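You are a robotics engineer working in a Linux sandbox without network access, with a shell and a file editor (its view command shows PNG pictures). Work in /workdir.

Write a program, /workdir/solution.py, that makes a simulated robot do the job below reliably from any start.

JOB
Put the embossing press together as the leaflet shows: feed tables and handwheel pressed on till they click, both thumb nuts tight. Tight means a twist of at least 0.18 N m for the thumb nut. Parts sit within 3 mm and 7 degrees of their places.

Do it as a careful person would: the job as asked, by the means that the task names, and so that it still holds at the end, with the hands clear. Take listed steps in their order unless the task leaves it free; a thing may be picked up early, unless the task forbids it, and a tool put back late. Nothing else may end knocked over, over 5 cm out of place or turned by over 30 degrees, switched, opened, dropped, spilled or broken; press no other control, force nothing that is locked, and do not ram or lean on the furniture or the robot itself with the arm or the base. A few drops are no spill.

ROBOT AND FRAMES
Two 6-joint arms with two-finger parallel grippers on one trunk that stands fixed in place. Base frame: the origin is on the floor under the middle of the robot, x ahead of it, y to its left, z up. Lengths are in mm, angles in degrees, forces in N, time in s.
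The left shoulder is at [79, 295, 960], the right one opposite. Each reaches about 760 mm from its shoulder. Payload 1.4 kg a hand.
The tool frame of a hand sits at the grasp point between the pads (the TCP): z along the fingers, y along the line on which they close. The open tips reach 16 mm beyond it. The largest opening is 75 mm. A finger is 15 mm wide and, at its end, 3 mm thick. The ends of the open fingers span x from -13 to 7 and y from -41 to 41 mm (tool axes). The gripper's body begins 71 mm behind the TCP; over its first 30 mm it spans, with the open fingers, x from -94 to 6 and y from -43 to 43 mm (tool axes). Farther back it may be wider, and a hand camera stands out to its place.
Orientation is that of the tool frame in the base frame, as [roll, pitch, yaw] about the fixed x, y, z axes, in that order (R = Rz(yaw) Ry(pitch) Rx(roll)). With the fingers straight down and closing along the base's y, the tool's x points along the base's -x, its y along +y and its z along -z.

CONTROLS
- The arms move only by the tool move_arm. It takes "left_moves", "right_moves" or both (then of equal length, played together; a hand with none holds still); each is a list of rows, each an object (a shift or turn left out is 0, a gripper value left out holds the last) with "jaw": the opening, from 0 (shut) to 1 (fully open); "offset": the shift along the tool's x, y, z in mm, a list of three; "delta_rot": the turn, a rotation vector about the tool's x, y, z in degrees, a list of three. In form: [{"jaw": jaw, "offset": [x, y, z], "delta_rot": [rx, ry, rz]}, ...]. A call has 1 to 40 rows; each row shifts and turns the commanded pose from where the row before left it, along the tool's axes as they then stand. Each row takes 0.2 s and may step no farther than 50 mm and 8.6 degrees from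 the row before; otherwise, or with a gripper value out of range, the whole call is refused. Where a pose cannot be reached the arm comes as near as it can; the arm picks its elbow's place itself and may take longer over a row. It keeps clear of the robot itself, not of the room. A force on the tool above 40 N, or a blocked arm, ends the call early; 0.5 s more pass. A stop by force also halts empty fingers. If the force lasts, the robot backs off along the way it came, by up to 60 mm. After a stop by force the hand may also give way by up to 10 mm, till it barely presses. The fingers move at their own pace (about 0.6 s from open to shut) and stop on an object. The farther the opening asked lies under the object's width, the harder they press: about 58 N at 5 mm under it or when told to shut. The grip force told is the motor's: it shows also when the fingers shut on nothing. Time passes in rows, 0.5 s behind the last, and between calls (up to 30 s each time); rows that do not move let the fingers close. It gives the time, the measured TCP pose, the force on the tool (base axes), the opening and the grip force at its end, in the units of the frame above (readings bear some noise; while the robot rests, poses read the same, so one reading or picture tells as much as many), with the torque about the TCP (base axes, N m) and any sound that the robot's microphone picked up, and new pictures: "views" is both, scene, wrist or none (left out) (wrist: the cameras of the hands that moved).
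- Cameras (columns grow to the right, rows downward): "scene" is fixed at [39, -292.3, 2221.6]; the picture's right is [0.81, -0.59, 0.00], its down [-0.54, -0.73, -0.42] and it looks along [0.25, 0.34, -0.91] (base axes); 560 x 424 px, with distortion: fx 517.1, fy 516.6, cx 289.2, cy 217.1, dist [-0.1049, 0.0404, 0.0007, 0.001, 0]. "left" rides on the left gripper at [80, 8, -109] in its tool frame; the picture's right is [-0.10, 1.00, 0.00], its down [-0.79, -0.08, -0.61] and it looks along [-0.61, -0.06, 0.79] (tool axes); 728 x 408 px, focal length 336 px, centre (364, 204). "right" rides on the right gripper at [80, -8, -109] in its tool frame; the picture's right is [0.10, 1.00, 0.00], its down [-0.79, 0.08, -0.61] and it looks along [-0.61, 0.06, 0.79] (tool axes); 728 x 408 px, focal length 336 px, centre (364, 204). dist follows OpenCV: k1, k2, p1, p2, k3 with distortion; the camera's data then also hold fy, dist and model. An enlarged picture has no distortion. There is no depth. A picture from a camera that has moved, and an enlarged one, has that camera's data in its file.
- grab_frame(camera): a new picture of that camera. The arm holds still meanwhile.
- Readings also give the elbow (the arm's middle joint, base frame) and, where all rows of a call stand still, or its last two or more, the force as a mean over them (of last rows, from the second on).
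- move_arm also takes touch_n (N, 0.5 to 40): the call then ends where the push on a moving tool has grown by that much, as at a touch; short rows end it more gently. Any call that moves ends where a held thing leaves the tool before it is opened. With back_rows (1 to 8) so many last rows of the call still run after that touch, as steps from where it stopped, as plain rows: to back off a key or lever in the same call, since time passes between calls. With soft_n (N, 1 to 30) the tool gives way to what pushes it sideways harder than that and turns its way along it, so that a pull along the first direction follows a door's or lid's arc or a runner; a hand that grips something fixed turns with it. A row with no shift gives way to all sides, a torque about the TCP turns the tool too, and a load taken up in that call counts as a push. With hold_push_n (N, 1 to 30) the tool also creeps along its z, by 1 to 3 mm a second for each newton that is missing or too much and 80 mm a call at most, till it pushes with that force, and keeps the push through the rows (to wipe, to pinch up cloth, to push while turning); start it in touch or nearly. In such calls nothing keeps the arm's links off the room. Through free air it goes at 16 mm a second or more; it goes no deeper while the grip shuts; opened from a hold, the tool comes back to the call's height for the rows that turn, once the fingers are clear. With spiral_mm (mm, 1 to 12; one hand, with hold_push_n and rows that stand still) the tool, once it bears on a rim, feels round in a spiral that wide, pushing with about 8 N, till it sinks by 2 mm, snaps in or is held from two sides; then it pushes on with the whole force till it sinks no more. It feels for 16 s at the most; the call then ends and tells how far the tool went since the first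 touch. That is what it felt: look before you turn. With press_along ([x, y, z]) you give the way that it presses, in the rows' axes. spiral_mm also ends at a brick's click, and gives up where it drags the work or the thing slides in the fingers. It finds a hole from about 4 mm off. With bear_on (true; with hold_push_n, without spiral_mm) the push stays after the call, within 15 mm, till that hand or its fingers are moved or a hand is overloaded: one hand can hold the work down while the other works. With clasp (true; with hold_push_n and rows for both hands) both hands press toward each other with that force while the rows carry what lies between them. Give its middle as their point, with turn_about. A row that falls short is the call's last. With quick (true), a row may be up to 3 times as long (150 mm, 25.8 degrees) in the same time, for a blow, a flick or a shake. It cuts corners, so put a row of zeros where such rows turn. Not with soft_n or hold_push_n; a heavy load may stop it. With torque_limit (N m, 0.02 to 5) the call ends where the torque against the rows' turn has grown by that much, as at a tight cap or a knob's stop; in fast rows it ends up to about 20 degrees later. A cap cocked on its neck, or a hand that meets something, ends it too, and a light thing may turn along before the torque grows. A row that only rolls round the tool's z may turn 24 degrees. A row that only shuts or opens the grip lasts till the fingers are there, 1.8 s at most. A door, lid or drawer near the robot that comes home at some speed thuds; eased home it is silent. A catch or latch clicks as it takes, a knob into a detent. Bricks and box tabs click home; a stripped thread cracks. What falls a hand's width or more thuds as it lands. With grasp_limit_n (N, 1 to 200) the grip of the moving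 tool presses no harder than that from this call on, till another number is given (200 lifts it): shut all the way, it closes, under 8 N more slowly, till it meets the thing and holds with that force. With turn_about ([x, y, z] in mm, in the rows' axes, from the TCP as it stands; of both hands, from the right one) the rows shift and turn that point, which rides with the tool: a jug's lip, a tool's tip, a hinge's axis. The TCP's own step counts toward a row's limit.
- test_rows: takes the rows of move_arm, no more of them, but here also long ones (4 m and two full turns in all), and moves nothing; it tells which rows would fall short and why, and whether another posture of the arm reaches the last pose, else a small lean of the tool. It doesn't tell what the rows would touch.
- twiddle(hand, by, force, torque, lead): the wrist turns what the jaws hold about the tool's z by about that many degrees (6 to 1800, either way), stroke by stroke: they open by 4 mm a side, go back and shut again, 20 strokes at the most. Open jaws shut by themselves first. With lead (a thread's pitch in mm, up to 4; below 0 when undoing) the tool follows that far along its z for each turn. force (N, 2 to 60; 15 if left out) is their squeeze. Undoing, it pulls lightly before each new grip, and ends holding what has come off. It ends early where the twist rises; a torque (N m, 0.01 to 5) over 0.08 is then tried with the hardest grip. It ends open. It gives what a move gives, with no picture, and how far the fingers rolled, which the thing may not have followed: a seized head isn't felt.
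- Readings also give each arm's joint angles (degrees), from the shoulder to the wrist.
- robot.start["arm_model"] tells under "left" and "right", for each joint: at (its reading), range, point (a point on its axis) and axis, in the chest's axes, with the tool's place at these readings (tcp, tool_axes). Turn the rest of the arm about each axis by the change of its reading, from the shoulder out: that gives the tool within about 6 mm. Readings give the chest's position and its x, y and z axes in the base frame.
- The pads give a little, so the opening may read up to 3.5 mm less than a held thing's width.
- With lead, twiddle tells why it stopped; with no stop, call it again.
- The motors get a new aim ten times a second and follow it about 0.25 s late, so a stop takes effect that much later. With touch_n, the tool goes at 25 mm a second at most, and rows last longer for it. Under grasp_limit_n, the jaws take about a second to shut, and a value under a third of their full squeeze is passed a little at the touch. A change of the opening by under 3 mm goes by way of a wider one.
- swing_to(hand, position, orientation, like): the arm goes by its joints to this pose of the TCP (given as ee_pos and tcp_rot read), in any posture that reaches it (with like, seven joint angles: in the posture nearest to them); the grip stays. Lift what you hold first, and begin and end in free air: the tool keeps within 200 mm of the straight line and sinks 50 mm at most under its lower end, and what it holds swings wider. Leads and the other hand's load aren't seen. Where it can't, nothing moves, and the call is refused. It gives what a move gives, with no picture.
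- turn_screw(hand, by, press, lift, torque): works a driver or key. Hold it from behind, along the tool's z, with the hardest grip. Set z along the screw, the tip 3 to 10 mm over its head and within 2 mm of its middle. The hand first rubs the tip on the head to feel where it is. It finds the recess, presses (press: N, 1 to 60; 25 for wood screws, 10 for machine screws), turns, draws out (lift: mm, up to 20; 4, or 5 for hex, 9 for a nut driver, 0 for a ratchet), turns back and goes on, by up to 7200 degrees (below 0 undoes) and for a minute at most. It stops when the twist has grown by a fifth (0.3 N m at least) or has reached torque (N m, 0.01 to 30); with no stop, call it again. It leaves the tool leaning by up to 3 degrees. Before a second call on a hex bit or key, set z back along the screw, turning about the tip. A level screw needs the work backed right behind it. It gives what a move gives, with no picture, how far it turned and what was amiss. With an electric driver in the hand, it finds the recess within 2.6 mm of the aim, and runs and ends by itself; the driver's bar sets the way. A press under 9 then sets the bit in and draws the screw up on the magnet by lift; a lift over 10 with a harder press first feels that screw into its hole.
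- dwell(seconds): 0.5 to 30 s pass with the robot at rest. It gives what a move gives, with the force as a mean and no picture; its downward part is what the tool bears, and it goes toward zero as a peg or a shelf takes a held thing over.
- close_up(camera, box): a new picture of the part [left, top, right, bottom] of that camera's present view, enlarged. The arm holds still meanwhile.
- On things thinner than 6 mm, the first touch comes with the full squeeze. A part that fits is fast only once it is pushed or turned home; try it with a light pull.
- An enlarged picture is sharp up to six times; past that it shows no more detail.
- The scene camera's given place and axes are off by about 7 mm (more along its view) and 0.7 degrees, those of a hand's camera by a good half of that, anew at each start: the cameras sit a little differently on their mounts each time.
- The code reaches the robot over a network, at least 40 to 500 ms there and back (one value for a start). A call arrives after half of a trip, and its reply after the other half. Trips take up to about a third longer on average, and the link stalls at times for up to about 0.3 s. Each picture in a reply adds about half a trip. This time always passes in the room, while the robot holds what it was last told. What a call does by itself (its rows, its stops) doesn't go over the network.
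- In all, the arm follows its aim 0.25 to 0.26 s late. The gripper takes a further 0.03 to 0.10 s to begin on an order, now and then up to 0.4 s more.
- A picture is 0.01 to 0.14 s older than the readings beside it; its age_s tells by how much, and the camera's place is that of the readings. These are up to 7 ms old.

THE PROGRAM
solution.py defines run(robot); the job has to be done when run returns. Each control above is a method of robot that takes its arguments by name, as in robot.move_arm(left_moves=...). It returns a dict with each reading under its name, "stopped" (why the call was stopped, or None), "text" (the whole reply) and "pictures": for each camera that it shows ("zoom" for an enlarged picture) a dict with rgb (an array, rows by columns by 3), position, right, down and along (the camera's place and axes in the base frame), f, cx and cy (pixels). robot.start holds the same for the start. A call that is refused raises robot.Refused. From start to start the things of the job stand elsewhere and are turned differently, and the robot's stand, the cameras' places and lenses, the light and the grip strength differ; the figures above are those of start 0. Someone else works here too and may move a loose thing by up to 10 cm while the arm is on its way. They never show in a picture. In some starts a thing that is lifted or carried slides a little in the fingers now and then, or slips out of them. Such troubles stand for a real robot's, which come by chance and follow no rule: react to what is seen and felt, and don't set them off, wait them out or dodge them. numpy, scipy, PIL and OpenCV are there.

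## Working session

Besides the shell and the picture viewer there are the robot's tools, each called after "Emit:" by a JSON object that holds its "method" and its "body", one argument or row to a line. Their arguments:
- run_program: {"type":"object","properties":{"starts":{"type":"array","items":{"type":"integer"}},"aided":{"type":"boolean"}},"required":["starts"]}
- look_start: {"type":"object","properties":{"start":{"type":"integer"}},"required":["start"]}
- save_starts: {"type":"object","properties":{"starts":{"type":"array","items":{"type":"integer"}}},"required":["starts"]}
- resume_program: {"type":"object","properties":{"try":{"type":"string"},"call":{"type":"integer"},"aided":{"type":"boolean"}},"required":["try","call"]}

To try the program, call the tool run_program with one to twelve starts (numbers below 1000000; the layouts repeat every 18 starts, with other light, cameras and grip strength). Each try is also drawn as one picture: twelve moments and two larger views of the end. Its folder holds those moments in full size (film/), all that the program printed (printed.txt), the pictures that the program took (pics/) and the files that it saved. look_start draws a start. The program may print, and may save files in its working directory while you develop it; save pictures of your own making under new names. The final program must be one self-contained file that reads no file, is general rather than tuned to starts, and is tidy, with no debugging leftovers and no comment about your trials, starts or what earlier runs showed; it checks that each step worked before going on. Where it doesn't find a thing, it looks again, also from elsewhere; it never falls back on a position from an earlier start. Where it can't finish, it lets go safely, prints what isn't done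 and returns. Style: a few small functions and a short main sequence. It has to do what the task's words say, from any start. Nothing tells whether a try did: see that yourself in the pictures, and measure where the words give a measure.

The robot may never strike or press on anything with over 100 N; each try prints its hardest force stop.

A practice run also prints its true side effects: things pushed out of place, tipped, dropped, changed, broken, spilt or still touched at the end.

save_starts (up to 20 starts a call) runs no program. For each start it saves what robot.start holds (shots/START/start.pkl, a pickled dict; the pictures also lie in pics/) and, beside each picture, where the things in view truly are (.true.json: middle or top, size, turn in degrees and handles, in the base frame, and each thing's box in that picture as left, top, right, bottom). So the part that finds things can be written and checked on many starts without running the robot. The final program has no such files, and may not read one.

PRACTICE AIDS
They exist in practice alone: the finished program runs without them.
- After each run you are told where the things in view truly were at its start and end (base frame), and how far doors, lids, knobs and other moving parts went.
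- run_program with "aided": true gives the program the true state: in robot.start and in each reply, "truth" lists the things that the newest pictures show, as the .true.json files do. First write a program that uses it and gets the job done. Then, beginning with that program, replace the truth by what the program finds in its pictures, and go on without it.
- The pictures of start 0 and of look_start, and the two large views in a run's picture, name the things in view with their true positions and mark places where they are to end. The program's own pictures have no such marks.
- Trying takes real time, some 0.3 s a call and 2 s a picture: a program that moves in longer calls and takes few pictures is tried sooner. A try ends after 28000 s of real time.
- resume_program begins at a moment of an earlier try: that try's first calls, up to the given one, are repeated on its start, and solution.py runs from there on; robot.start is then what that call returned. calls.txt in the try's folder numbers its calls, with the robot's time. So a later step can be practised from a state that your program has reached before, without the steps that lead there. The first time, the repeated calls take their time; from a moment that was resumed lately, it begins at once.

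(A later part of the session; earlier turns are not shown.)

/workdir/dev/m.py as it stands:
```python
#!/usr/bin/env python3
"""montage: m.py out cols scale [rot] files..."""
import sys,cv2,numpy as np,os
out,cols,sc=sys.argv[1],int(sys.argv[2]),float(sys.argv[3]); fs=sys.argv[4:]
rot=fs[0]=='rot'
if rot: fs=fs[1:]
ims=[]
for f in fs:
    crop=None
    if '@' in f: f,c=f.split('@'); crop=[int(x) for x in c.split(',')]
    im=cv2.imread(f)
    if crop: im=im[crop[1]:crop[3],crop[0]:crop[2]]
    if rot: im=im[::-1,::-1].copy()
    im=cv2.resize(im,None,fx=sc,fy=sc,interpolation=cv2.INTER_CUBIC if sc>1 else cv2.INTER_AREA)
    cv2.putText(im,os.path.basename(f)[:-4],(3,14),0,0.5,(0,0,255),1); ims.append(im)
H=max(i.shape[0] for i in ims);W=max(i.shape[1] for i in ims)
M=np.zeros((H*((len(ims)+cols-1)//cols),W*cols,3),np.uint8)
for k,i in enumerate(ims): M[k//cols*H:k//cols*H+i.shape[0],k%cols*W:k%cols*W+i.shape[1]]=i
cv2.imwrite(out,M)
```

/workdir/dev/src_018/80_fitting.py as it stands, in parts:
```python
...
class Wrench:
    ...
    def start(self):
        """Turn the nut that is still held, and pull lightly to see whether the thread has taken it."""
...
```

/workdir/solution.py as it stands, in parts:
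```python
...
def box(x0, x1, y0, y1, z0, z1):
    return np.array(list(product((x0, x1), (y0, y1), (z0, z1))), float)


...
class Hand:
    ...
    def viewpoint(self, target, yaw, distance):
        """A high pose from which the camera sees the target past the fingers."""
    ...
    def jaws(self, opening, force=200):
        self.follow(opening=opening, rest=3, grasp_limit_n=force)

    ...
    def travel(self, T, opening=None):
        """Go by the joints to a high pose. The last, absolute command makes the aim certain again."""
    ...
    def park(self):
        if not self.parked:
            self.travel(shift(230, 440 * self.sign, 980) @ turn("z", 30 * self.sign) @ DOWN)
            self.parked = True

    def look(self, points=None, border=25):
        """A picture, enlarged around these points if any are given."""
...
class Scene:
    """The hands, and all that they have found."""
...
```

```bash
cd /workdir; cat src/70_handling.py
```

```text
# ---------------------------------------------------------------- picking and placing

def plan_seating(scene, part, seats, limit):
    """The cheapest move of a part straight into one of these seats."""
    kind, frame = KINDS[part.kind], scene.frame.T
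    way, goals = frame[:3, :3] @ kind.way, np.array([frame @ seat @ stance for seat in seats for stance in kind.stances])
    lifts = [way * height for height in (kind.release, kind.release + 12, kind.entry + 14)]
    prices = dict.fromkeys(scene.hands, 0)
    for hand in prices if part.kind == "nut" else ():
        lengths = np.repeat([len(stroke(hand, frame @ seat)) for seat in seats], len(kind.stances))
        prices[hand] = np.where(lengths > 9, ((29 - lengths) / 3) ** 2, np.inf)
    move = plan_move(part, working_grasps(part.kind), goals, prices, lifts, scene.obstacles(part), limit, kind.roll)
    move.seat = move.hand and inv(frame) @ move.goal
    return move


def layings(scene, part, rests=(LEVEL,), others=(), count=3):
    """Poses in which a part may be laid on the bare board: some way apart, in front of the robot or toward its own side."""
    taken, side = [*scene.things(part), *scene.rests, *others], 200 * np.sign(part.T[1, 3])
    spots = apply(scene.board.T, list(product(range(-88, 89, 22), range(-264, 265, 22), [0])))
    yaw, poses = heading(scene.frame.T), []
    for aside, rest in product((0, 45, -45, 90), rests):
        T, chosen = lying(part.shape, turn("z", yaw + aside) @ rest, 0), []
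        room = np.array([clearance(part.shape, moved(T, spot), taken, 45) for spot in spots])
        room = np.minimum(room, np.linalg.norm(spots - scene.frame.T[:3, 3], axis=1) - 80 - min(part.shape.half[:2]))
        for y in (0, side) * count:
            cost = (45 - room).clip(min=0) * 6 + np.linalg.norm(spots[:, :2] - [340, y], axis=1)
            chosen += islice((spots[k] for k in np.argsort(cost)
                              if room[k] > 10 and all(np.linalg.norm(spots[k] - spot) > 150 / count for spot in chosen)), 1)
        poses += [moved(T, spot) for spot in chosen]
    return [moved(T, -UP * floor_gap(part.shape, T, scene.board.T)) for T in poses]


def plan_staging(scene, part, seats, limit, count=3):
    """The cheapest move of a part to a bare place from which it goes in at less than the limit, or failing that onto another side."""
    kind, goals, prices, start = KINDS[part.kind], [], [], part.T
    tips = [LEVEL] + [turn(axis, degrees) for axis in "xy" for degrees in (14, -14) if start[2, 2] < 0.5]
    for part.T in layings(scene, part, count=count):
        onward, floor = plan_seating(scene, part, seats, limit).cost, apply(part.T, part.shape.corners)[:, 2].min()
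        for tip, stance in product(tips, kind.stances) if onward < np.inf else ():
            goals.append(moved(lying(part.shape, pose(R=part.T[:3, :3]) @ tip @ stance, floor), [*part.T[:2, 3], 0]))
            prices.append(onward + 3 * (tip is not LEVEL))
    part.T = start
    if start[2, 2] < -0.5:
        sides = layings(scene, part, [turn(axis, degrees) for axis in "xy" for degrees in (100, -100)])
        goals, prices = goals + sides, prices + [40] * len(sides)
    return plan_move(part, grasps(part.kind), goals, dict.fromkeys(scene.hands, prices), [0 * UP, 30 * UP], scene.obstacles(part))


def plan_laying(scene, part, poses):
    """The cheapest move of a part to one of these poses, best near the robot and between its arms."""
    goals = [T @ stance for T in poses if apart(T, part.T)[0] > 25 for stance in KINDS[part.kind].stances]
    prices = [np.linalg.norm(T[:2, 3] - [340, 0]) / 25 + (T[0, 3] - 340) / 15 for T in goals]
    return plan_move(part, grasps(part.kind), goals, dict.fromkeys(scene.hands, prices), [0 * UP, 30 * UP], scene.obstacles(part))


def cheapest(moves):
    return min(moves, key=lambda move: move.cost, default=Move())


def detours(scene, part, seats):
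    """Moves for a part that has no handy way in: to any place that it goes in from, or just nearer."""
    yield plan_staging(scene, part, seats, 40, count=15)
    for rest in (LEVEL, turn("z", -heading(scene.frame.T)) @ pose(R=part.T[:3, :3])):
        yield plan_laying(scene, part, layings(scene, part, [rest]))


def choose(scene, kind, seats):
    """The next move for a part of this kind: straight in if that is comfortable, else by way of the board."""
    parts = [part for part in scene.loose if part.kind == kind]
    if not parts:
        raise Trouble(f"no {kind} was found")
    direct = cheapest(plan_seating(scene, part, seats, np.inf) for part in parts)
    if direct.hand and direct.cost < KINDS[kind].comfort + 8 * direct.part.laid:
        return direct
    staging = cheapest(plan_staging(scene, part, seats, min(18, direct.cost - 5)) for part in parts)
    for move in chain([staging, direct], map(cheapest, zip(*(detours(scene, part, seats) for part in parts)))):
        if move.hand:
            return move
    raise Lost(parts[0], f"no {kind} can be reached")


def look_before_picking(scene, move):
    """Measure from close by where a part lies. One that has no cradle may prove to lie otherwise than it seemed."""
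    part, known, look = move.part, scene.things(move.part) + [TRUNK], LOOKS[move.part.kind]
    shape = scene.press if part is scene.frame else part.shape
    view = move.hand.look(apply(move.start, shape.corners), 35)
    found = locate(view, shape, move.start, 18, known, (10, 10, 8, 5, 5, 8))
    if part.kind not in ("frame", *CRADLED):
        other = recognise(view, part.kind, shape, found.T[:3, 3], scene.board.T, known)
        if merit(view, shape, other, known) > 1.12 * merit(view, shape, found, known):
            found = other
    if found.score < look.sure or merit(view, shape, found, known) < 0.5 * look.clear:
        raise Lost(part, f"the {part.kind} is not where it was")
    part.T = min((found.T @ stance for stance in KINDS[part.kind].stances), key=lambda T: apart(T, move.start)[1])
    distance, degrees = apart(part.T, move.start)
    if distance > 17 or degrees > 14:
        if filling(view, part.kind, part.T, board_colour(view, scene.board.T, [(shape, part.T)])) < 0.45:
            raise Lost(part, f"the {part.kind} is not where it was")
        part.T = raised_along_sight(view, part.T, max(0, -floor_gap(shape, part.T, scene.board.T)))
        raise Trouble(f"the {part.kind} lies otherwise than it seemed")


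def pick(scene, move):
    """Take a part and make sure that it is held."""
    hand, part, grasp = move.hand, move.part, move.grasp
    across = (move.start @ grasp.take)[:3, 1]
    way = unit(UP - across * across[2])
    scene.make_way_for(hand)
    hand.descend(moved(move.start @ grasp.take, way * HOVER), grasp.opening)
    look_before_picking(scene, move)
    try:
        hand.land(part.T @ grasp.take, 2, way, up=10, side=1, tolerance=2)
    except Trouble as trouble:
        raise Lost(part, trouble) from trouble
    hand.jaws(0)
    if not -3.5 < hand.width - grasp.width < 2:
        hand.jaws(grasp.opening)
        raise Lost(part, f"the fingers missed the {part.kind}")
    part.grip, hand.held, hand.heard = inv(grasp.T), part, ""
    part.grip[[0, 2], 3] = (inv(hand.pose) @ part.T)[[0, 2], 3]
    return way


def lift(hand, way):
    hand.glide([moved(hand.pose, way * 24)], 6)
    hand.rise()


def let_go(hand, opening, borne=True):
    """Hand the weight over to what bears the part, open, and draw the fingers out straight."""
    part, hand.held = hand.held, None
    part.T, part.grip, here = hand.pose @ part.grip, None, hand.pose
    if borne:
        hand.glide([here] * 3)
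    hand.jaws(opening)
    hand.glide([moved(here, UP * 30)], 4)


def put_down(hand, goal):
    """Set the held part on the board."""
    tool = goal @ inv(hand.held.grip)
    hand.descend(moved(tool, UP * 8))
    hand.glide([moved(tool, -UP * 3)], 2)
    part = hand.held
    let_go(hand, min(75, hand.width + 14))
    part.T, part.laid = goal, part.laid + 1


def lay_down(scene, hand):
    """Set the held part on a bare place, upright if it can be, else the way it hangs."""
    hand.rise()
    part, hanging = hand.held, pose(R=(hand.pose @ hand.held.grip)[:3, :3])
    for rest, stances in ((LEVEL, KINDS[part.kind].stances), (hanging, [LEVEL])):
        goals = np.array([T @ stance for T in layings(scene, part, [rest]) for stance in stances]).reshape(-1, 4, 4)
        tools = goals @ inv(part.grip)
        _, k = roomiest(hand, tools, strain(hand, tools, [0 * UP, 30 * UP]), np.inf, [0 * UP], (round(hand.width) + 14,), scene.obstacles())
        if k is not None:
            return put_down(hand, goals[k])
    put_down(hand, part.T)


def frame_discomfort(scene, T):
    """How awkward it is to work on a frame that stands so. Best it is near both arms and turned toward the right one."""
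    middle, *studs = (np.array([np.linalg.norm(point[:2] - hand.shoulder[:2]) for hand in scene.hands])
                      for point in apply(T, [(0, 0, 0), (50, 13.5, 0), (-50, -13.5, 0)]))
    yaw, wheel, costs = heading(T), apply(T, (101, 0, 0)), []
    for price, scales, handiest in ((4, (20, 60), -118), (0, (60, 20), -62)):
        skew = abs((yaw - handiest + 90) % 180 - 90)
        excess = np.r_[(middle - 445) / scales, (np.min(studs, axis=1) - 465) / 12, (skew - 13) / 13,
                       (350 - T[0, 3]) / 50, (295 - wheel[0]) / 8]
        costs.append(price + (excess.clip(min=0) ** 2).sum())
    return min(costs) + (yaw > 0)


def shut_off(scene, part, T):
    """Whether a frame that stands so blocks the handiest grasps of a part that lies far off or close beside it."""
    berth = [(SHAPES["berth"], T)]
    far = all(np.linalg.norm(part.T[:2, 3] - hand.shoulder[:2]) > 560 for hand in scene.hands)
    if not far and clearance(part.shape, part.T, berth, 40) >= 40:
        return False
    choices, lifts, obstacles = grasps(part.kind), [0 * UP, HOVER * UP], [(SHAPES["bench"], scene.board.T)] + berth
    tools = np.unique([(part.T @ stance @ grasp.take).round(4) + 0 for stance in KINDS[part.kind].stances for grasp in choices], axis=0)
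    return all(roomiest(hand, tools, strain(hand, tools, lifts), np.inf, lifts, (choices[0].opening,), obstacles)[1] is None
               for hand in scene.hands)


def skidding(scene, T, grasp):
    """How the frame is led over a place: eased up, raised against its droop, and tipped so that its feet pass over the board's edge."""
    tip = 4.5 * np.clip((T[0, 3] - scene.board.T[0, 3]) / 30, -1, 1)
    return shift(*T[:2, 3], BOARD_HEIGHT + 8) @ turn("y", -tip) @ turn("z", heading(T)) @ turn("y", 2.5 * np.sign(grasp.T[0, 3]))


def plan_slide(scene, ignored=()):
    """The cost, the move and the path that bring the frame, which is too heavy to lift, to a handier place, if there is one."""
    frame, fixed = scene.frame, [(SHAPES[name], scene.board.T) for name in ("bench", "board", "leaflet")]
    parts = [(part.shape, part.T) for part in scene.loose if part not in ignored]

    def hindrance(T):
        return 30 * sum(shut_off(scene, part, T) for part in scene.loose if part not in ignored)

    goals = [scene.board.T @ shift(x, y, 0.8) @ turn("z", yaw)
             for x, y, yaw in product(range(-77, 78, 14), range(-168, 169, 14), (-105, -90, -75, -60, -45, 105, 120, 135))]
    goals = [T for T in goals if np.dot(apart(T, frame.T), (1, 2)) > 24]
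    costs = [frame_discomfort(scene, T) + np.dot(apart(T, frame.T), (0.004, 0.008)) for T in goals]
    choice = frame_discomfort(scene, frame.T) + hindrance(frame.T) - 1.5, None, None
    least = min(6, clearance(frame.shape, frame.T, parts + scene.rests))
    for k in np.argsort(costs):
        if costs[k] >= choice[0]:
            break
        room, way = clearance(frame.shape, goals[k], parts + scene.rests, 45), between(frame.T, goals[k], 11, 6)
        cost = costs[k] + ((45 - room) / 16) ** 2
        if (room > 8 and cost < choice[0] - 0.2 and all(clearance(frame.shape, T, parts + scene.rests, 6) >= least for T in way)
                and (cost := cost + hindrance(goals[k])) < choice[0] - 0.2):
            move = plan_move(frame, working_grasps("frame"), goals[k], dict.fromkeys(scene.hands, 0), [0 * UP, 30 * UP], fixed + parts)
            path = move.hand and np.array([skidding(scene, T, move.grasp) for T in [frame.T, *way]])
            if move.hand and move.hand.margin(path @ move.grasp.T).min() > 2:
                choice = cost, move, path
    return choice


def plan_clearing(scene, cost):
    """The move that takes a small part out of the frame's way, if that gains enough against this cost."""
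    small = [part for part in scene.loose if part.shape.radius < 25]
    least, slid, _ = plan_slide(scene, small)
    if not small or not slid or least > cost - (4 if scene.seated else 20):
        return Move()
    berth = [(SHAPES["berth"], slid.goal)]
    return cheapest(plan_laying(scene, part, [T for T in layings(scene, part, others=berth) if clearance(part.shape, T, berth, 30) >= 30])
                    for part in small if clearance(part.shape, part.T, berth, 20) < 20 or shut_off(scene, part, slid.goal))


def set_frame_down(scene, hand):
    """Lower the frame onto the board where it hangs, and let go. The arm stalls when the board takes the weight."""
    T = hand.pose @ scene.frame.grip
    with suppress(Trouble):
        hand.glide([moved(hand.pose, UP * min(0, scene.board.T[2, 3] - 1.5 - T[2, 3]))], 5)
    let_go(hand, hand.width + KINDS["frame"].slack)


def slide_frame(scene, move, path):
    """Lead the frame along a path, and on by as much as its friction has held it back."""
    hand = move.hand
    pick(scene, move)
    tools = [T @ inv(scene.frame.grip) for T in [*path, move.goal]]
    with suppress(Trouble):
        hand.glide([hand.pose, hand.pose, *tools[:-1]], 12, 7)
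        beyond = gap(tools[-1], hand.pose)[:3].clip(-15, 15) * [0.7, 0.7, 0]
        hand.glide([moved(T, beyond) for T in tools[-2:]], 12, 7)
    set_frame_down(scene, hand)
    refind_press(scene, hand)


def position_frame(scene):
    """One move toward a place where the arms reach all the frame's seats. Tells whether it stands well enough."""
    cost, move, path = plan_slide(scene)
    clearing = plan_clearing(scene, cost)
    if clearing.hand:
        lift(clearing.hand, pick(scene, clearing))
        put_down(clearing.hand, clearing.goal)
    elif move:
        slide_frame(scene, move, path)
    return not (clearing.hand or move)


def refind_press(scene, hand):
    """Look for the press where it was, and then all over the board."""
    for arm, yaw, distance in ((hand, 0, 290), *product(scene.hands, (-10, -70), [400])):
        if scene.visit(arm, scene.frame.T[:3, 3] + 30 * UP, yaw * arm.sign, distance):
            found = scene.sight_press(arm, 25)[1]
            if found.score > SURE + 0.05:
                scene.frame.T = found.T
                return
            if scene.find_press(arm):
                return
    raise Trouble("the press was not found")
```

```bash
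cd /workdir; python3 -c "
import cv2
for f in ['runs/027_start309/film/11_1519s.png','runs/027_start309/film.png']:
    print(cv2.imread(f).shape)
"; python3 dev/m.py /tmp/a.png 2 5 runs/027_start309/film.png@1160,640,1280,790 runs/027_start309/film.png@290,770,410,920; grep -n "class Kind" -A45 src/*.py | cut -c1-200 | head -90
```

```text
(400, 640, 3)
(1000, 1280, 3)
src/50_plan.py:6:class Kind:
src/50_plan.py-7-    """How a kind of part is held and put in. Heights count from its seat, along the way in."""
src/50_plan.py-8-    widths: dict        # by the yaw of the fingers' closing line, 0 for the part's y
src/50_plan.py-9-    centres: list       # the points that the pads may close on
src/50_plan.py-10-    shifts: tuple       # of the grasp, across the closing line
src/50_plan.py-11-    stances: list       # turns that leave the part looking the same
src/50_plan.py-12-    entry: float = 0    # where it first meets the press
src/50_plan.py-13-    sunk: float = 0     # where it is surely in
src/50_plan.py-14-    release: float = 0  # where the fingers let go
src/50_plan.py-15-    weight: float = 0   # N
src/50_plan.py-16-    slack: float = 7    # by how much the fingers open to let go
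src/50_plan.py-17-    roll: float = 0     # where the wrist had best stand at the seat, to turn it from there
src/50_plan.py-18-    way: tuple = (0, 0, 1)
src/50_plan.py-19-    comfort: float = 13         # the cost of a move from which it is better laid down and taken anew
src/50_plan.py-20-    skews: tuple = (0,)         # by how much the closing fingers may have to swivel it
src/50_plan.py-21-    twists: tuple = (LEVEL,)    # the turns with which it may be found in its seat
src/50_plan.py-22-    tilts: tuple = (-50, 50)    # of the grasps with which it hangs well and the camera sees it go in
src/50_plan.py-23-
src/50_plan.py-24-
src/50_plan.py-25-HALF_TURNS = [np.eye(4), turn("z", 180)]
src/50_plan.py-26-ROLLS = [turn("x", a) for a in (0, 12, -12, 24, -24)]
src/50_plan.py-27-KINDS = {
src/50_plan.py-28-    "frame": Kind({90: 11.9}, [(50, 0, 57), (-50, 0, 57)], (0,), [np.eye(4)], weight=15.8, slack=20, tilts=(-40, 40)),
src/50_plan.py-29-    "table": Kind({0: 40, 90: 58}, [(0, 0, 2)], (0, 9, -9), HALF_TURNS, 4.5, 2, slack=12),
src/50_plan.py-30-    "steel": Kind({0: 28}, [(0, 0, 2.5)], (0, -10, 10, 20), ROLLS, 54, 45, 23, 2.5, comfort=26),
src/50_plan.py-31-    "block": Kind({90: 21, 0: 20}, [(0, 0, 2), (0, 0, 4.5)], (0,),
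src/50_plan.py-32-                  [a @ b for a in HALF_TURNS for b in (np.eye(4), turn("x", 180))], 42, 38.5, 6.5,
src/50_plan.py-33-                  twists=[turn("y", a) for a in (0, 8, -8)]),
src/50_plan.py-34-    "brass": Kind({0: 28}, [(0, 0, 0)], (0, -10, 10, 20), [a @ b for a in HALF_TURNS for b in ROLLS], 25, 16, -1, 2.3, comfort=26),
src/50_plan.py-35-    "bridge": Kind({0: 43.8}, [(0, 0, 5)], (0,), HALF_TURNS, 19, 15, weight=1.2, skews=(0, 20, -20), tilts=(0, 40)),
src/50_plan.py-36-    "nut": Kind({0: 27}, [(0, 0, 1), (0, 0, 3.5)], (0,), [turn("z", a) for a in range(0, 360, 30)], 10, 8.2, 4,
src/50_plan.py-37-                slack=17, roll=-85, twists=[turn("z", a) for a in (0, 10, 20)], tilts=(-20, 10)),
src/50_plan.py-38-    "wheel": Kind({0: 47}, [(0, 0, 0)], (0,), [turn("x", a) for a in np.arange(0, 360, 22.5)], 12, 6, slack=14, way=(1, 0, 0)),
src/50_plan.py-39-}
src/50_plan.py-40-PAD_CENTRE = 9      # mm ahead of the TCP
src/50_plan.py-41-TURNING_GRIP = turn("y", -15) @ DOWN @ shift(z=-11.3)    # on a nut; it puts the wrist right over the stud
src/50_plan.py-42-HOVER = 42          # mm over a grasp, where the hand takes its last look
src/50_plan.py-43-
src/50_plan.py-44-
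src/50_plan.py-45-@dataclass(eq=False)
src/50_plan.py-46-class Part:
src/50_plan.py-47-    kind: str
src/50_plan.py-48-    T: np.ndarray
src/50_plan.py-49-    grip: np.ndarray = None     # its pose in the tool's axes while a hand holds it
src/50_plan.py-50-    seat: np.ndarray = None     # its pose in the frame's axes once it is in
src/50_plan.py-51-    laid: int = 0               # how often it has been laid down
```

View /tmp/a.png

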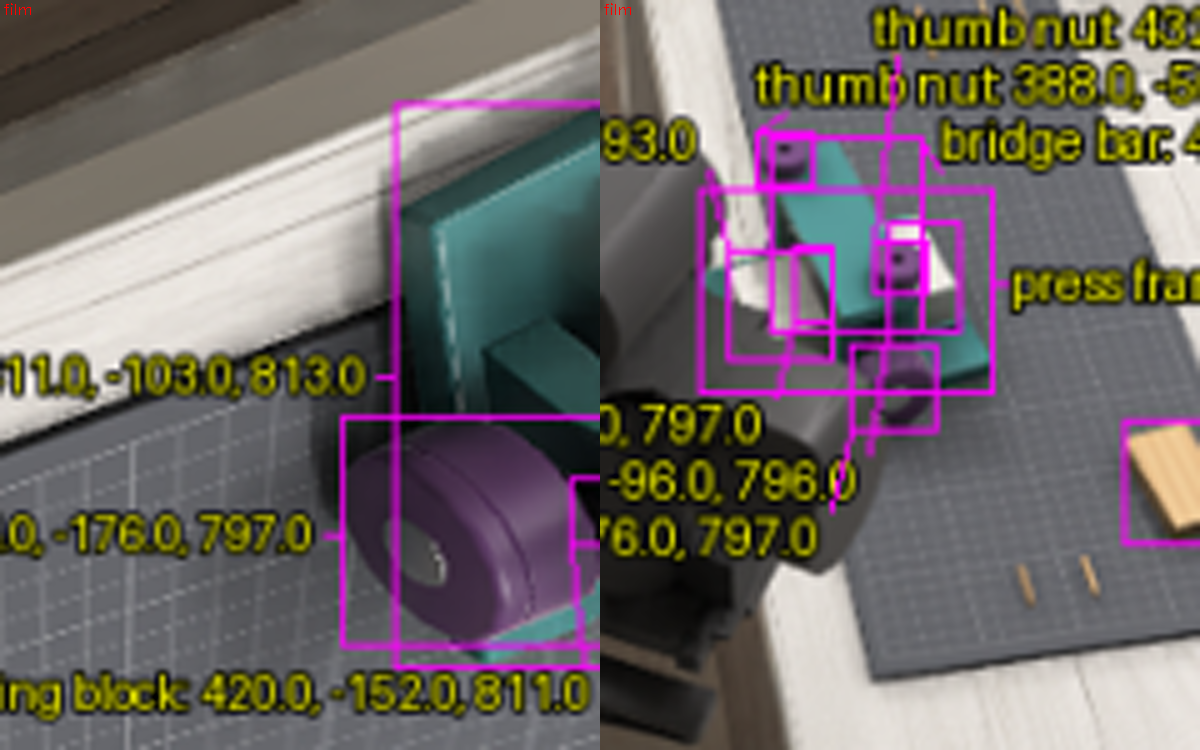

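```bash
cd /workdir; cp solution.py /tmp/final_027.py; md5sum solution.py; cat src/60_scene.py
```

```text
0af589047c1b66025218184e5b28137e  solution.py


# ---------------------------------------------------------------- what is where

KIT = {"bridge": 1, "wheel": 1, "brass": 1, "table": 2, "steel": 1, "nut": 2, "block": 2}
CRADLED = ("bridge", "wheel", "brass", "steel")
WORKPLACE = np.array([440, 0, BOARD_HEIGHT])    # in front of the robot
STATIONS = [(0, -10, 150, 0), (1, -10, -210, 0), (1, 20, -120, 70), (0, 20, 120, -70), (1, -60, -30, 0), (0, -60, 0, 0),
            (1, 20, -280, -60), (0, 0, 220, 50), (1, 60, -200, 100), (0, 60, 0, -100)]   # hand, x and y on the board, yaw


class Scene:
    """The hands, and all that they have found."""

    def __init__(self, robot):
        self.hands = [Hand(robot, side) for side in ("left", "right")]
        self.board, self.frame, self.press = Part("board", None), Part("frame", None), SHAPES["frame"]
        self.loose, self.seated, self.rests, self.sightings = [], [], [], []
        self.job = self.trouble = None      # the fitting under way, and what has yet to be mended
        self.done = []                      # the fittings before it
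        self.vain = 0                       # searches in a row that left a part missing
        self.discord = 0                    # of the worst sighting with the others, in standard deviations

    @property
    def aside(self):
        """A search that failed is repeated from places that differ by so many mm and degrees."""
        return 25 * ((self.vain + 1) % 3 - 1)

    @property
    def enough(self):
        """The trust that a part needs when it is seen from close by. It sinks with every search that fails."""
        return max(0.6, 0.8 - 0.07 * self.vain)

    def things(self, but=None):
        """The (shape, pose) of all that stands on the table."""
        parts = [part for part in (self.frame, *self.loose) if part is not but and part.grip is None and part.T is not None]
        seated = [(part.shape, self.frame.T @ part.seat) for part in self.seated if but is not self.frame]
        return [(part.shape, part.T) for part in parts] + seated

    def obstacles(self, but=None):
        return [(SHAPES[name], self.board.T) for name in ("bench", "board", "leaflet")] + self.things(but)

    def missing(self, kind):
        return KIT[kind] - sum(part.kind == kind for part in self.loose + self.seated)

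    def seat(self, part, seat):
        part.seat = seat
        self.loose.remove(part)
        self.seated.append(part)
        self.press = joined([(self.frame.shape, np.eye(4))] + [(part.shape, part.seat) for part in self.seated])

    def forget(self, part):
        if part in self.loose and part.grip is None:
            self.loose.remove(part)
            self.job = None

    def make_way_for(self, hand):
        self.hands[hand is self.hands[0]].park()

    def visit(self, hand, target, yaw=0, distance=400):
        """Bring a hand's camera to bear on a place; tells whether it could."""
        T = hand.viewpoint(np.array(target, float), yaw, distance)
        if T is not None:
            self.make_way_for(hand)
            hand.travel(T)
        return T is not None

    def survey(self):
        """Find the board and the frame, and learn from them how far the arms misread."""
        front = sum(self.calibrate(hand) for hand in self.hands)
        if not front or self.discord > 3.5 + 1.5 * self.vain:
            self.board.T, self.frame.T, self.sightings, self.vain = None, None, [], self.vain + 1
            for hand in self.hands:
                hand.bias = np.zeros(6)
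            raise Trouble("the press frame was not made out")
        self.frame.T, self.vain = self.frame.T @ turn("z", 180 * (front < 0)), 0
        return True

    def take_stock(self):
        self.search()
        self.rests += [(part.shape, part.T) for part in self.loose if part.kind in CRADLED]
        return True

    def calibrate(self, hand):
        """Look at the board and the frame from several sides. Gives the evidence for the frame's front."""
        for x, y, yaw in ((0, 60, 0), (60, -60, 0), (-60, 120, -40), (0, 0, 40)):
            middle = WORKPLACE if self.board.T is None else self.board.T[:3, 3]
            if self.visit(hand, middle + [x + self.aside, y * hand.sign, 0], yaw * hand.sign + self.aside, 450):
                found = spot_board(hand.look())
                near = self.board.T is None or apart(found.T, self.board.T)[0] < 90
                if found.score > 0.4 and found.count > 190 and near and abs(found.T[2, 3] - BOARD_HEIGHT) < 50:
                    self.learn(hand, self.board, found)
                    if self.frame.T is not None or self.find_press(hand):
                        break
        evidence = 0
        for yaw in (-10, -95) if self.frame.T is not None else ():
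            if self.visit(hand, self.frame.T[:3, 3] + 30 * UP, yaw * hand.sign + self.aside, 290):
                view, found = self.sight_press(hand, 30)
                if found.score > SURE + 0.05:
                    evidence += lettering(view, found.T)
                    self.learn(hand, self.frame, found)
        return evidence

    def learn(self, hand, landmark, found):
        """Add a sighting, and adjust the joints' biases and the landmarks to all sightings."""
        spread = np.linalg.inv(found.weight / 12 + np.eye(6) * 1e-4) + np.diag(np.repeat([1.5, np.radians(0.4)], 3) ** 2)
        self.sightings.append((hand, hand.q, landmark, inv(hand.pose) @ found.T, np.linalg.cholesky(np.linalg.inv(spread)).T))
        if landmark.T is None:
            landmark.T = found.T
        marks = [mark for mark in (self.board, self.frame) if mark.T is not None]

        def unpack(x):
            x = x.reshape(-1, 6)
            return dict(zip(self.hands, x)), {mark: nudge(mark.T, step) for mark, step in zip(marks, x[2:])}

        def misfit(x):
            bias, at = unpack(x)
            errors = [root @ gap(tool_pose(q + bias[arm], arm.shoulder) @ seen, at[mark]) for arm, q, mark, seen, root in self.sightings]
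            level = [(at[mark][2] - [0, 0, 1, BOARD_HEIGHT]) / [tilt, tilt, 1, 2] for mark, tilt in zip(marks, (0.001, 0.03))]
            return np.concatenate(errors + level + [bias[arm] / [1, 1, 1, 3, 3, 3] for arm in self.hands])

        start = np.concatenate([arm.bias for arm in self.hands] + [np.zeros(6)] * len(marks))
        solution = least_squares(misfit, start, x_scale="jac", max_nfev=12)
        bias, at = unpack(solution.x)
        self.discord = np.linalg.norm(solution.fun[:6 * len(self.sightings)].reshape(-1, 6), axis=1).max()
        for arm in self.hands:
            arm.bias = bias[arm]
        for mark in marks:
            mark.T = at[mark]

    def sight_press(self, hand, reach, focus=None):
        """A picture of the press, and its fit near where it is expected."""
        view = hand.look(apply(self.frame.T, self.press.corners if focus is None else focus), 10 + reach)
        hiding = [(part.shape, hand.pose @ part.grip) for part in self.loose if part is hand.held]
        return view, locate(view, self.press, self.frame.T, reach, hiding)

    def find_press(self, hand):
        """Search the hand's view for the press; tells whether it is there."""
        for place in blobs(hand.look(), "frame", self.board.T, (), 2):
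            view = hand.look(place + box(-90, 90, -90, 90, -25, 70), 0)
            found = refit(view, self.press, recognise(view, "frame", self.press, place, self.board.T, ()).T)
            if found.score > SURE + 0.05:
                flipped = self.frame.T is not None and found.T[:3, 0] @ self.frame.T[:3, 0] < 0
                self.frame.T = found.T @ turn("z", 180 * flipped)
                return True
        return False

    def search(self, near=None):
        """Look from one place after another until no part is missing, and again from close by where there is doubt."""
        aside = self.aside
        stations = [(self.hands[k], apply(self.board.T, (x + aside, y - aside, 0)), yaw + aside) for k, x, y, yaw in STATIONS]
        if near is not None:
            stations.insert(0, (self.hands[int(near[1] < 0)], [*near[:2], BOARD_HEIGHT], aside))
        doubts, checked = [], []
        for k, (hand, target, yaw) in enumerate(stations):
            if any(map(self.missing, KIT)) and self.visit(hand, target, yaw):
                doubts += self.scan(hand)
            least = 0.3 if k == len(stations) - 1 else 0.45 if k > 3 else 0.65 if k else 1
            for trust, place, kind in sorted(doubts, key=lambda doubt: -doubt[0]):
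                new = all(kind != other or np.linalg.norm(place - there) > 30 for other, there in checked)
                if least < trust < self.enough + 0.2 and new and self.missing(kind):
                    checked.append((kind, place))
                    self.look_closer(kind, place)
        self.vain = (self.vain + 1) * any(map(self.missing, KIT))

    def scan(self, hand):
        """Examine all that has the colour of a missing part in a hand's view."""
        wide = hand.look()
        doubts = [(*self.examine(hand, wide, kind, place, self.enough + 0.2), kind)
                  for kind in KIT for place in blobs(wide, kind, self.board.T, self.things(), 8) if self.missing(kind)]
        self.rests += [(SHAPES["rest"], shift(*place[:2], BOARD_HEIGHT))
                       for place in blobs(wide, "rest", self.board.T, self.things() + self.rests, 6) if on_board(place, self.board.T)]
        return doubts

    def look_closer(self, kind, place):
        for hand, yaw in product(self.hands[::1 if place[1] > 0 else -1], (0, -70)):
            if self.visit(hand, place, yaw * hand.sign + self.aside, 290):
                trust, place = self.examine(hand, hand.look(), kind, place, self.enough)
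                if not 0.4 < trust < self.enough or yaw:
                    return

    def examine(self, hand, wide, kind, place, enough):
        """Look at a place enlarged, and take note of a part that is clearly there. Gives the trust in it and its place."""
        shape, known, ends = SHAPES[kind], self.things() + [TRUNK], LOOKS[kind].ends
        view = hand.look(place + box(-1, 1, -1, 1, -0.3, 0.3) * (shape.radius + 10), 5)
        found = recognise(view, kind, shape, place, self.board.T, known)
        T, plain = ends(view, found.T) if ends else (found.T, True)
        hanging = floor_gap(shape, T, self.board.T)
        T = raised_along_sight(view, T, -hanging)
        if abs(hanging) > 22 or clearance(shape, T, self.things(), 1) < -3:
            return 0, place
        trust = min(belief(view, kind, found, known, board_colour(wide, self.board.T)), np.inf if plain else 0.66)
        if trust >= enough:
            self.loose.append(Part(kind, T))
        return trust, apply(T, shape.middle)
```

```bash
cd /workdir; cat src/40_hand.py; cat dev/x.sh dev/build.sh
```

```text
# ---------------------------------------------------------------- the arms

UP = np.array([0, 0, 1.0])
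DOWN = turn("y", 180)
LIMITS = np.array([(-140, 140), (-88, 118), (38, 175), (-88, 88), (-88, 88), (-118, 118)])  # a straighter elbow is unsteady
STRETCHED = np.where(LIMITS == 38, 28, LIMITS)      # where nothing else reaches
FRICTION = np.array([0.27, 0.85, 0.4, 0.45, 0.45, 0.42])   # degrees by which a moving joint trails its aim
STIFFNESS = np.array([80, 80, 80, 10, 10, 10]) * 1000      # N mm a radian
TRAVEL_HEIGHT = BOARD_HEIGHT + 150


class Trouble(Exception):
    """Something went wrong that a fresh try may mend."""


class Misfit(Trouble):
    """A part has to be taken out of the press again."""


class Lost(Trouble):
    """A part has to be looked for again."""

    def __init__(self, part, reason):
        super().__init__(reason)
        self.part = part


def tool_pose(q, shoulder):
    """Forward kinematics. Joints: swivel, shoulder, elbow, wrist pitch, wrist tilt, roll."""
    return (pose(shoulder) @ turn("z", q[0]) @ shift(20) @ turn("y", q[1]) @ shift(z=264) @ turn("y", q[2])
            @ shift(-60, 0, 245) @ turn("y", q[3]) @ shift(z=74) @ turn("x", q[4]) @ turn("z", q[5]) @ shift(44, 0, 166.7))


def joints(T, shoulder):
    """Inverse kinematics for one pose or an array of them."""
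    x, z = T[..., :3, 0], T[..., :3, 2]
    wrist = T[..., :3, 3] - 44 * x - 166.7 * z - shoulder
    swivel = np.arctan2(wrist[..., 1], wrist[..., 0])
    c, s = np.cos(swivel), np.sin(swivel)
    tilt = np.arcsin(np.clip(z[..., 0] * s - z[..., 1] * c, -1, 1))
    pitch = np.arctan2(z[..., 0] * c + z[..., 1] * s, z[..., 2]) % (2 * np.pi)
    out = np.hypot(wrist[..., 0], wrist[..., 1]) - 20 - 74 * np.sin(pitch)
    up = wrist[..., 2] - 74 * np.cos(pitch)
    forearm = np.hypot(60, 245)
    bend = np.arccos(np.clip((out ** 2 + up ** 2 - 264 ** 2 - forearm ** 2) / (2 * 264 * forearm), -1, 1))
    lift = np.arctan2(out, up) - np.arctan2(forearm * np.sin(bend), 264 + forearm * np.cos(bend))
    elbow = bend + np.arctan2(60, 245)
    ahead = np.stack([c * np.cos(pitch), s * np.cos(pitch), -np.sin(pitch)], -1)
    roll = np.arctan2((np.cross(ahead, x) * z).sum(-1), (ahead * x).sum(-1))
    return np.degrees(np.stack([swivel, lift, elbow, pitch - lift - elbow, tilt, roll], -1))


def between(A, B, step, swing):
    """Poses on the straight way from A to B, at most `step` mm and `swing` degrees apart."""
    way = gap(B, A)
    count = int(max(np.linalg.norm(way[:3]) / step, np.degrees(np.linalg.norm(way[3:])) / swing) - 1e-6) + 1
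    return [nudge(A, way * (k + 1) / count) for k in range(count)]


class Hand:
    """One arm. `read` and `aim` are the poses that its motors report and were told; `pose` is where it truly is."""

    def __init__(self, robot, side):
        self.robot, self.side, self.sign = robot, side, 1 if side == "left" else -1
        self.shoulder = np.array([60, 300 * self.sign, 960.0])
        self.bias, self.trim = np.zeros(6), np.zeros(6)     # by joint: of the readings, and of the commands
        self.held, self.parked = None, False
        self.heard, self.clicks = "", 0     # the sounds since it last took a part, and all the clicks that have held
        self.note(robot.start)
        self.aim = self.read
        self.mount_camera(robot.start["pictures"][side])

    def note(self, reply):
        position, rotation, self.torque, self.width, self.squeeze = (
            reply[f"{self.side}_{key}"] for key in ("ee_pos", "tcp_rot", "torque", "grip_width", "grasp_force"))
        self.read = pose(position, Rotation.from_euler("xyz", rotation, degrees=True).as_matrix())
        return self.listen(reply)

    def listen(self, reply):
        sounds = "".join(line for line in reply["text"].splitlines() if line.startswith("heard"))
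        self.heard += sounds
        self.clicks += sounds.count("snap") - sounds.count("pop")
        return reply

    def mount_camera(self, picture):
        """Find how the camera sits from where it sees the fingers."""
        axes = Rotation.from_matrix(np.c_[picture["right"], picture["down"], picture["along"]]).as_matrix()
        nominal = inv(self.read) @ pose(picture["position"], axes)
        lines = [(line, (1, 0, 0)) for points in FINGER_LINES for line in on_both_fingers(points, self.width)]
        view, fingers = View(picture, nominal), Shape([], lines, spacing=0.7)
        found = best(fit(view, fingers, shift(x, y), (4, 4, 4, 0.03, 0.03, 0.03), ranges=(8, 5, 3, 2, 1.2))
                     for x, y in product((-4, 0, 4), repeat=2))
        self.mount = inv(found.T) @ nominal
        self.focal, self.half = picture["f"], np.array([picture["cx"], picture["cy"]])

    @property
    def q(self):
        return joints(self.read, self.shoulder)

    @property
    def pose(self):
        return tool_pose(self.q + self.bias, self.shoulder)

    def solve(self, T):
        """The joint readings at which the tool truly has a pose."""
        return joints(T, self.shoulder) - self.bias

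    def reading_for(self, T):
        return tool_pose(self.solve(T), self.shoulder)

    def margin(self, T, limits=LIMITS):
        """How many degrees the joints have to spare at a pose; below zero it is out of reach."""
        q = self.solve(T)
        return np.minimum(q - limits[:, 0], limits[:, 1] - q).min(-1)

    def meets_trunk(self, T):
        return clearance(gripper_shape(75, whole=True), self.reading_for(T), [TRUNK], 3) < 3

    def leant(self, T, degrees):
        """The pose with its fingers leant away from the shoulder."""
        return nudge(T, np.r_[0, 0, 0, unit(np.cross(T[:3, 3] - self.shoulder, UP)) * np.radians(degrees)])

    def raised(self, T, height=TRAVEL_HEIGHT):
        """The pose over T at a height, leant as far as the wrist needs."""
        options = np.array([self.leant(moved(T, UP * max(0, height - T[2, 3])), lean) for lean in range(0, 60, 3)])
        return options[self.margin(options).clip(max=3).argmax()]

    def column(self, T):
        """The way up from a pose to the height of travel."""
        return [self.raised(T, height) for height in np.arange(TRAVEL_HEIGHT, T[2, 3] + 8, -16)[::-1]]

    def viewpoint(self, target, yaw, distance):
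        """A high pose from which the camera sees the target past the fingers."""
        options = []
        for lean, aside, scale in product(range(-10, 60, 10), (0, 20, -20, 45, -45), (1, 0.85, 1.15)):
            R = pose(R=self.leant(pose(target) @ turn("z", yaw + aside) @ DOWN, lean)[:3, :3])
            T = moved(R, target - apply(R @ self.mount, unit(np.array([0, -0.2, 1])) * distance * scale))
            if T[2, 3] >= TRAVEL_HEIGHT and self.margin(T) > 4:
                options.append(((lean / 25) ** 2 + (aside / 20) ** 2 + abs(scale - 1) / 0.15, T))
        return next((T for _, T in sorted(options, key=lambda option: option[0]) if not self.meets_trunk(T)), None)

    @property
    def empty(self):
        return not self.held or self.width < min(KINDS[self.held.kind].widths.values()) - 6

    @property
    def clicked(self):
        return self.heard.rfind("snap") > self.heard.rfind("pop")

    def check(self, reply):
        if reply["stopped"] or (self.held and self.empty):
            raise Trouble(f"the {self.side} arm: {reply['stopped'] or 'the part has slipped out'}")

    def follow(self, aims=(), opening=None, rest=0, **options):
        """Command the tool through these aims."""
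        aims = [*aims, *[aims[-1] if aims else self.aim] * rest]
        while aims:
            aims = [T for A, B in zip([self.aim, *aims], aims) for T in between(A, B, 45, 8.4)]
            chunk, aims = aims[:40], aims[40:]
            steps = [gap(inv(A) @ B, np.eye(4)) for A, B in zip([self.aim, *chunk], chunk)]
            rows = [{"offset": s[:3].round(3).tolist(), "delta_rot": np.degrees(s[3:]).round(4).tolist()} for s in steps]
            if opening is not None:
                rows[0]["jaw"] = float(np.clip(opening / 75, 0, 1))
            reply = self.note(self.robot.move_arm(**{f"{self.side}_moves": rows}, **options))
            self.aim = self.read if reply["stopped"] or "out of reach" in reply["text"] else chunk[-1]
            self.check(reply)

    def jaws(self, opening, force=200):
        self.follow(opening=opening, rest=3, grasp_limit_n=force)

    def give(self, q, force=(0, 0, 0), torque=(0, 0, 0)):
        """How far the soft joints must be led for the tool to bear its load and push with a force (N) and a torque (N mm)."""
        T = tool_pose(q, self.shoulder)
        weight = UP * (KINDS[self.held.kind].weight if self.held else 0)
        lever = T[:3, :3] @ self.held.grip[:3, 3] if self.held else np.zeros(3)
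        rates = np.array([gap(tool_pose(q + 0.01 * e, self.shoulder), T) for e in np.eye(6)]) / np.radians(0.01)
        return np.degrees(rates @ np.r_[weight + force, np.cross(lever, weight) + torque] / STIFFNESS)

    def glide(self, goals, step=3, swing=3, push=(0, 0, 0), **options):
        """Move through true poses, each joint led by its friction, its load and a push."""
        path = self.solve(np.array([T for A, B in zip([self.pose, *goals], goals) for T in between(A, B, step, swing)]))
        lead = joints(self.aim, self.shoulder) - self.q - self.trim - self.give(self.q)
        strained, lead = lead - lead.clip(-FRICTION, FRICTION), lead.clip(-FRICTION, FRICTION)
        aims = []
        for k, change in enumerate(np.diff([self.q, *path], axis=0)):
            lead, share = (lead + 4 * change).clip(-FRICTION, FRICTION), min(1, (k + 1) / 2)
            effort = self.give(path[k], share * np.array(push)) + (1 - share) * strained
            aims.append(tool_pose(path[k] + self.trim + lead + effort, self.shoulder))
        self.follow(aims, **options)

    def land(self, T, tries=1, way=UP, up=7, side=3, tolerance=0.5):
        """Come to a pose exactly: always from the same side, and again with what was missed added."""
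        top = moved(T, way * up + side * unit(np.cross(UP, T[:3, 3] - self.shoulder)))
        for _ in range(tries):
            far = apart(top, self.pose)[0] > 14
            self.glide(between(self.pose, top, 15 if far else 5, 5) + between(top, T, 2.5, 2), 16, 6)
            miss = gap(T, self.pose)
            if np.linalg.norm(miss[:3]) > 14:
                raise Trouble(f"the {self.side} hand is held up")
            self.trim += 0.5 * (self.solve(T) - self.q)
            along = miss[:3] @ way
            if np.abs(miss[:3] - way * along).max() < tolerance and abs(along) < 2 and apart(T, self.pose)[1] < 1:
                return

    def rise(self):
        if self.pose[2, 3] < TRAVEL_HEIGHT - 15:
            self.glide(self.column(self.pose), 17, 8)

    def travel(self, T, opening=None):
        """Go by the joints to a high pose. The last, absolute command makes the aim certain again."""
        self.rise()
        a, b, self.parked = self.q + self.bias, joints(T, self.shoulder), False
        path = [self.raised(tool_pose(q, self.shoulder)) for q in np.linspace(a, b, int((abs(a - b) / [4, 4, 4, 6, 6, 7.5]).max()) + 2)[1:]]
        self.follow([self.reading_for(P) for P in path], opening)
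        aim, self.trim = self.reading_for(T), np.zeros(6)
        with suppress(self.robot.Refused):
            reply = self.note(self.robot.swing_to(hand=self.side, position=aim[:3, 3].tolist(),
                                                  orientation=Rotation.from_matrix(aim[:3, :3]).as_euler("xyz", True).tolist()))
            self.aim = self.read if reply["stopped"] else aim
            self.check(reply)

    def descend(self, T, opening=None, **landing):
        """Travel to over a pose, unless the hand is there already, and come down to it."""
        column = self.column(T)[::-1] or [T]
        distance, degrees = apart(T, self.pose)
        if opening or distance > 30 or degrees > 8:
            self.travel(column[0], opening)
            if column[2:]:
                self.glide(column[1:-1], 17, 8)
        self.land(T, **landing)

    def park(self):
        if not self.parked:
            self.travel(shift(230, 440 * self.sign, 980) @ turn("z", 30 * self.sign) @ DOWN)
            self.parked = True

    def look(self, points=None, border=25):
        """A picture, enlarged around these points if any are given."""
        eye = self.pose @ self.mount
        if points is None:
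            picture = self.listen(self.robot.grab_frame(camera=self.side))["pictures"][self.side]
        else:
            local = apply(inv(eye), points)
            u = np.clip(self.focal * local[:, :2] / np.maximum(local[:, 2:], 1), -self.half, self.half)
            reach = self.half * np.clip(((np.ptp(u, axis=0) / 2 + border) / self.half).max(), 0.2, 0.98)
            centre = self.half + np.clip((u.min(0) + u.max(0)) / 2, reach - self.half, self.half - reach)
            area = np.r_[centre - reach, centre + reach].round().astype(int).tolist()
            picture = self.listen(self.robot.close_up(camera=self.side, box=area))["pictures"]["zoom"]
        return View(picture, eye, [(gripper_shape(round(self.width)), self.pose)])
#!/bin/bash
# solution.py = whole program + logging + experiment files
cd /workdir; cat src/[0-9]*.py > dev/lib.py; cat dev/lib.py dev/dbg.py "$@" > solution.py; python3 -m py_compile solution.py
#!/bin/bash
# dev/lib.py = library only; solution.py = library + given experiment (or the real main)
cd /workdir; cat src/[0-8]*.py > dev/lib.py; cat dev/lib.py ${1:-src/90_main.py} > solution.py
```

```bash
cd /workdir; cat > dev/probe_wheel.py <<'EOF'


def run(robot):
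    robot.start["pictures"] = {s: robot.grab_frame(camera=s)["pictures"][s] for s in ("left", "right")}
    scene = Scene(robot)
    hand = scene.hands[1]
    hand.jaws(75)
    target = np.array([424, -176, 797.0])
    for yaw, distance in ((10, 260), (-20, 260), (100, 260), (55, 260)):
        T = hand.viewpoint(target, yaw, distance)
        if T is not None:
            hand.travel(T)
            hand.look(target + box(-50, 50, -40, 60, -20, 50), 10)
    hand.park()
EOF
bash dev/build.sh dev/probe_wheel.py; python3 -m py_compile solution.py
```

```text
(no output)
```

Emit:
{"method": "resume_program", "body": {
  "try": "027_start309",
  "call": 757
}}

```text
start 309: the program ran to its end; ended at 1544 s after 17 calls; force stops 0; side effects: none; picture: runs/028_start309/film.png
truly, at the start (base frame, mm): press frame middle [573.0, -43.0, 813.0], turned 3.0 degrees; steel roller middle [501.0, 132.0, 780.0], turned 180.0 degrees; brass roller middle [566.0, 140.0, 780.0], turned 180.0 degrees; bearing block middle [405.0, -380.0, 769.0], turned 170.0 degrees; bearing block middle [552.0, -349.0, 770.0], turned -113.0 degrees; bridge bar middle [570.0, -245.0, 778.0], turned -90.0 degrees; feed table middle [408.0, 102.0, 781.0], turned 43.0 degrees; thumb nut middle [369.0, -318.0, 768.0], turned -130.0 degrees; feed table middle [395.0, -69.0, 781.0], turned 174.0 degrees; thumb nut middle [601.0, -150.0, 774.0], turned 162.0 degrees; handwheel middle [491.0, -295.0, 790.0], turned 180.0 degrees; press leaflet middle [530.0, 490.0, 893.0], turned -68.0 degrees
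truly, at the end (base frame, mm): press frame middle [411.0, -103.0, 813.0], turned -80.0 degrees; steel roller middle [413.0, -110.0, 797.0], turned -168.0 degrees; brass roller middle [410.0, -102.0, 825.0], turned 9.0 degrees; bearing block middle [420.0, -152.0, 811.0], turned -79.0 degrees; bridge bar middle [410.0, -104.0, 842.0], turned -80.0 degrees; feed table middle [375.0, -109.0, 793.0], turned 100.0 degrees; thumb nut middle [388.0, -56.0, 859.0], turned 170.0 degrees; feed table middle [448.0, -96.0, 796.0], turned -80.0 degrees; thumb nut middle [432.0, -150.0, 860.0], turned 138.0 degrees; handwheel middle [424.0, -176.0, 797.0], turned -152.0 degrees; press leaflet middle [530.0, 490.0, 893.0], turned -68.0 degrees; rest block middle [568.0, -245.0, 773.0], turned -80.0 degrees
```

```bash
cd /workdir; bash dev/build.sh; md5sum solution.py; ls runs/028_start309/pics | grep png; python3 dev/m.py /tmp/a.png 2 0.9 $(ls runs/028_start309/pics/*zoom.png | tail -4)
```

```text
0af589047c1b66025218184e5b28137e  solution.py
824_left.png
825_right.png
829_zoom.png
832_zoom.png
835_zoom.png
838_zoom.png
```

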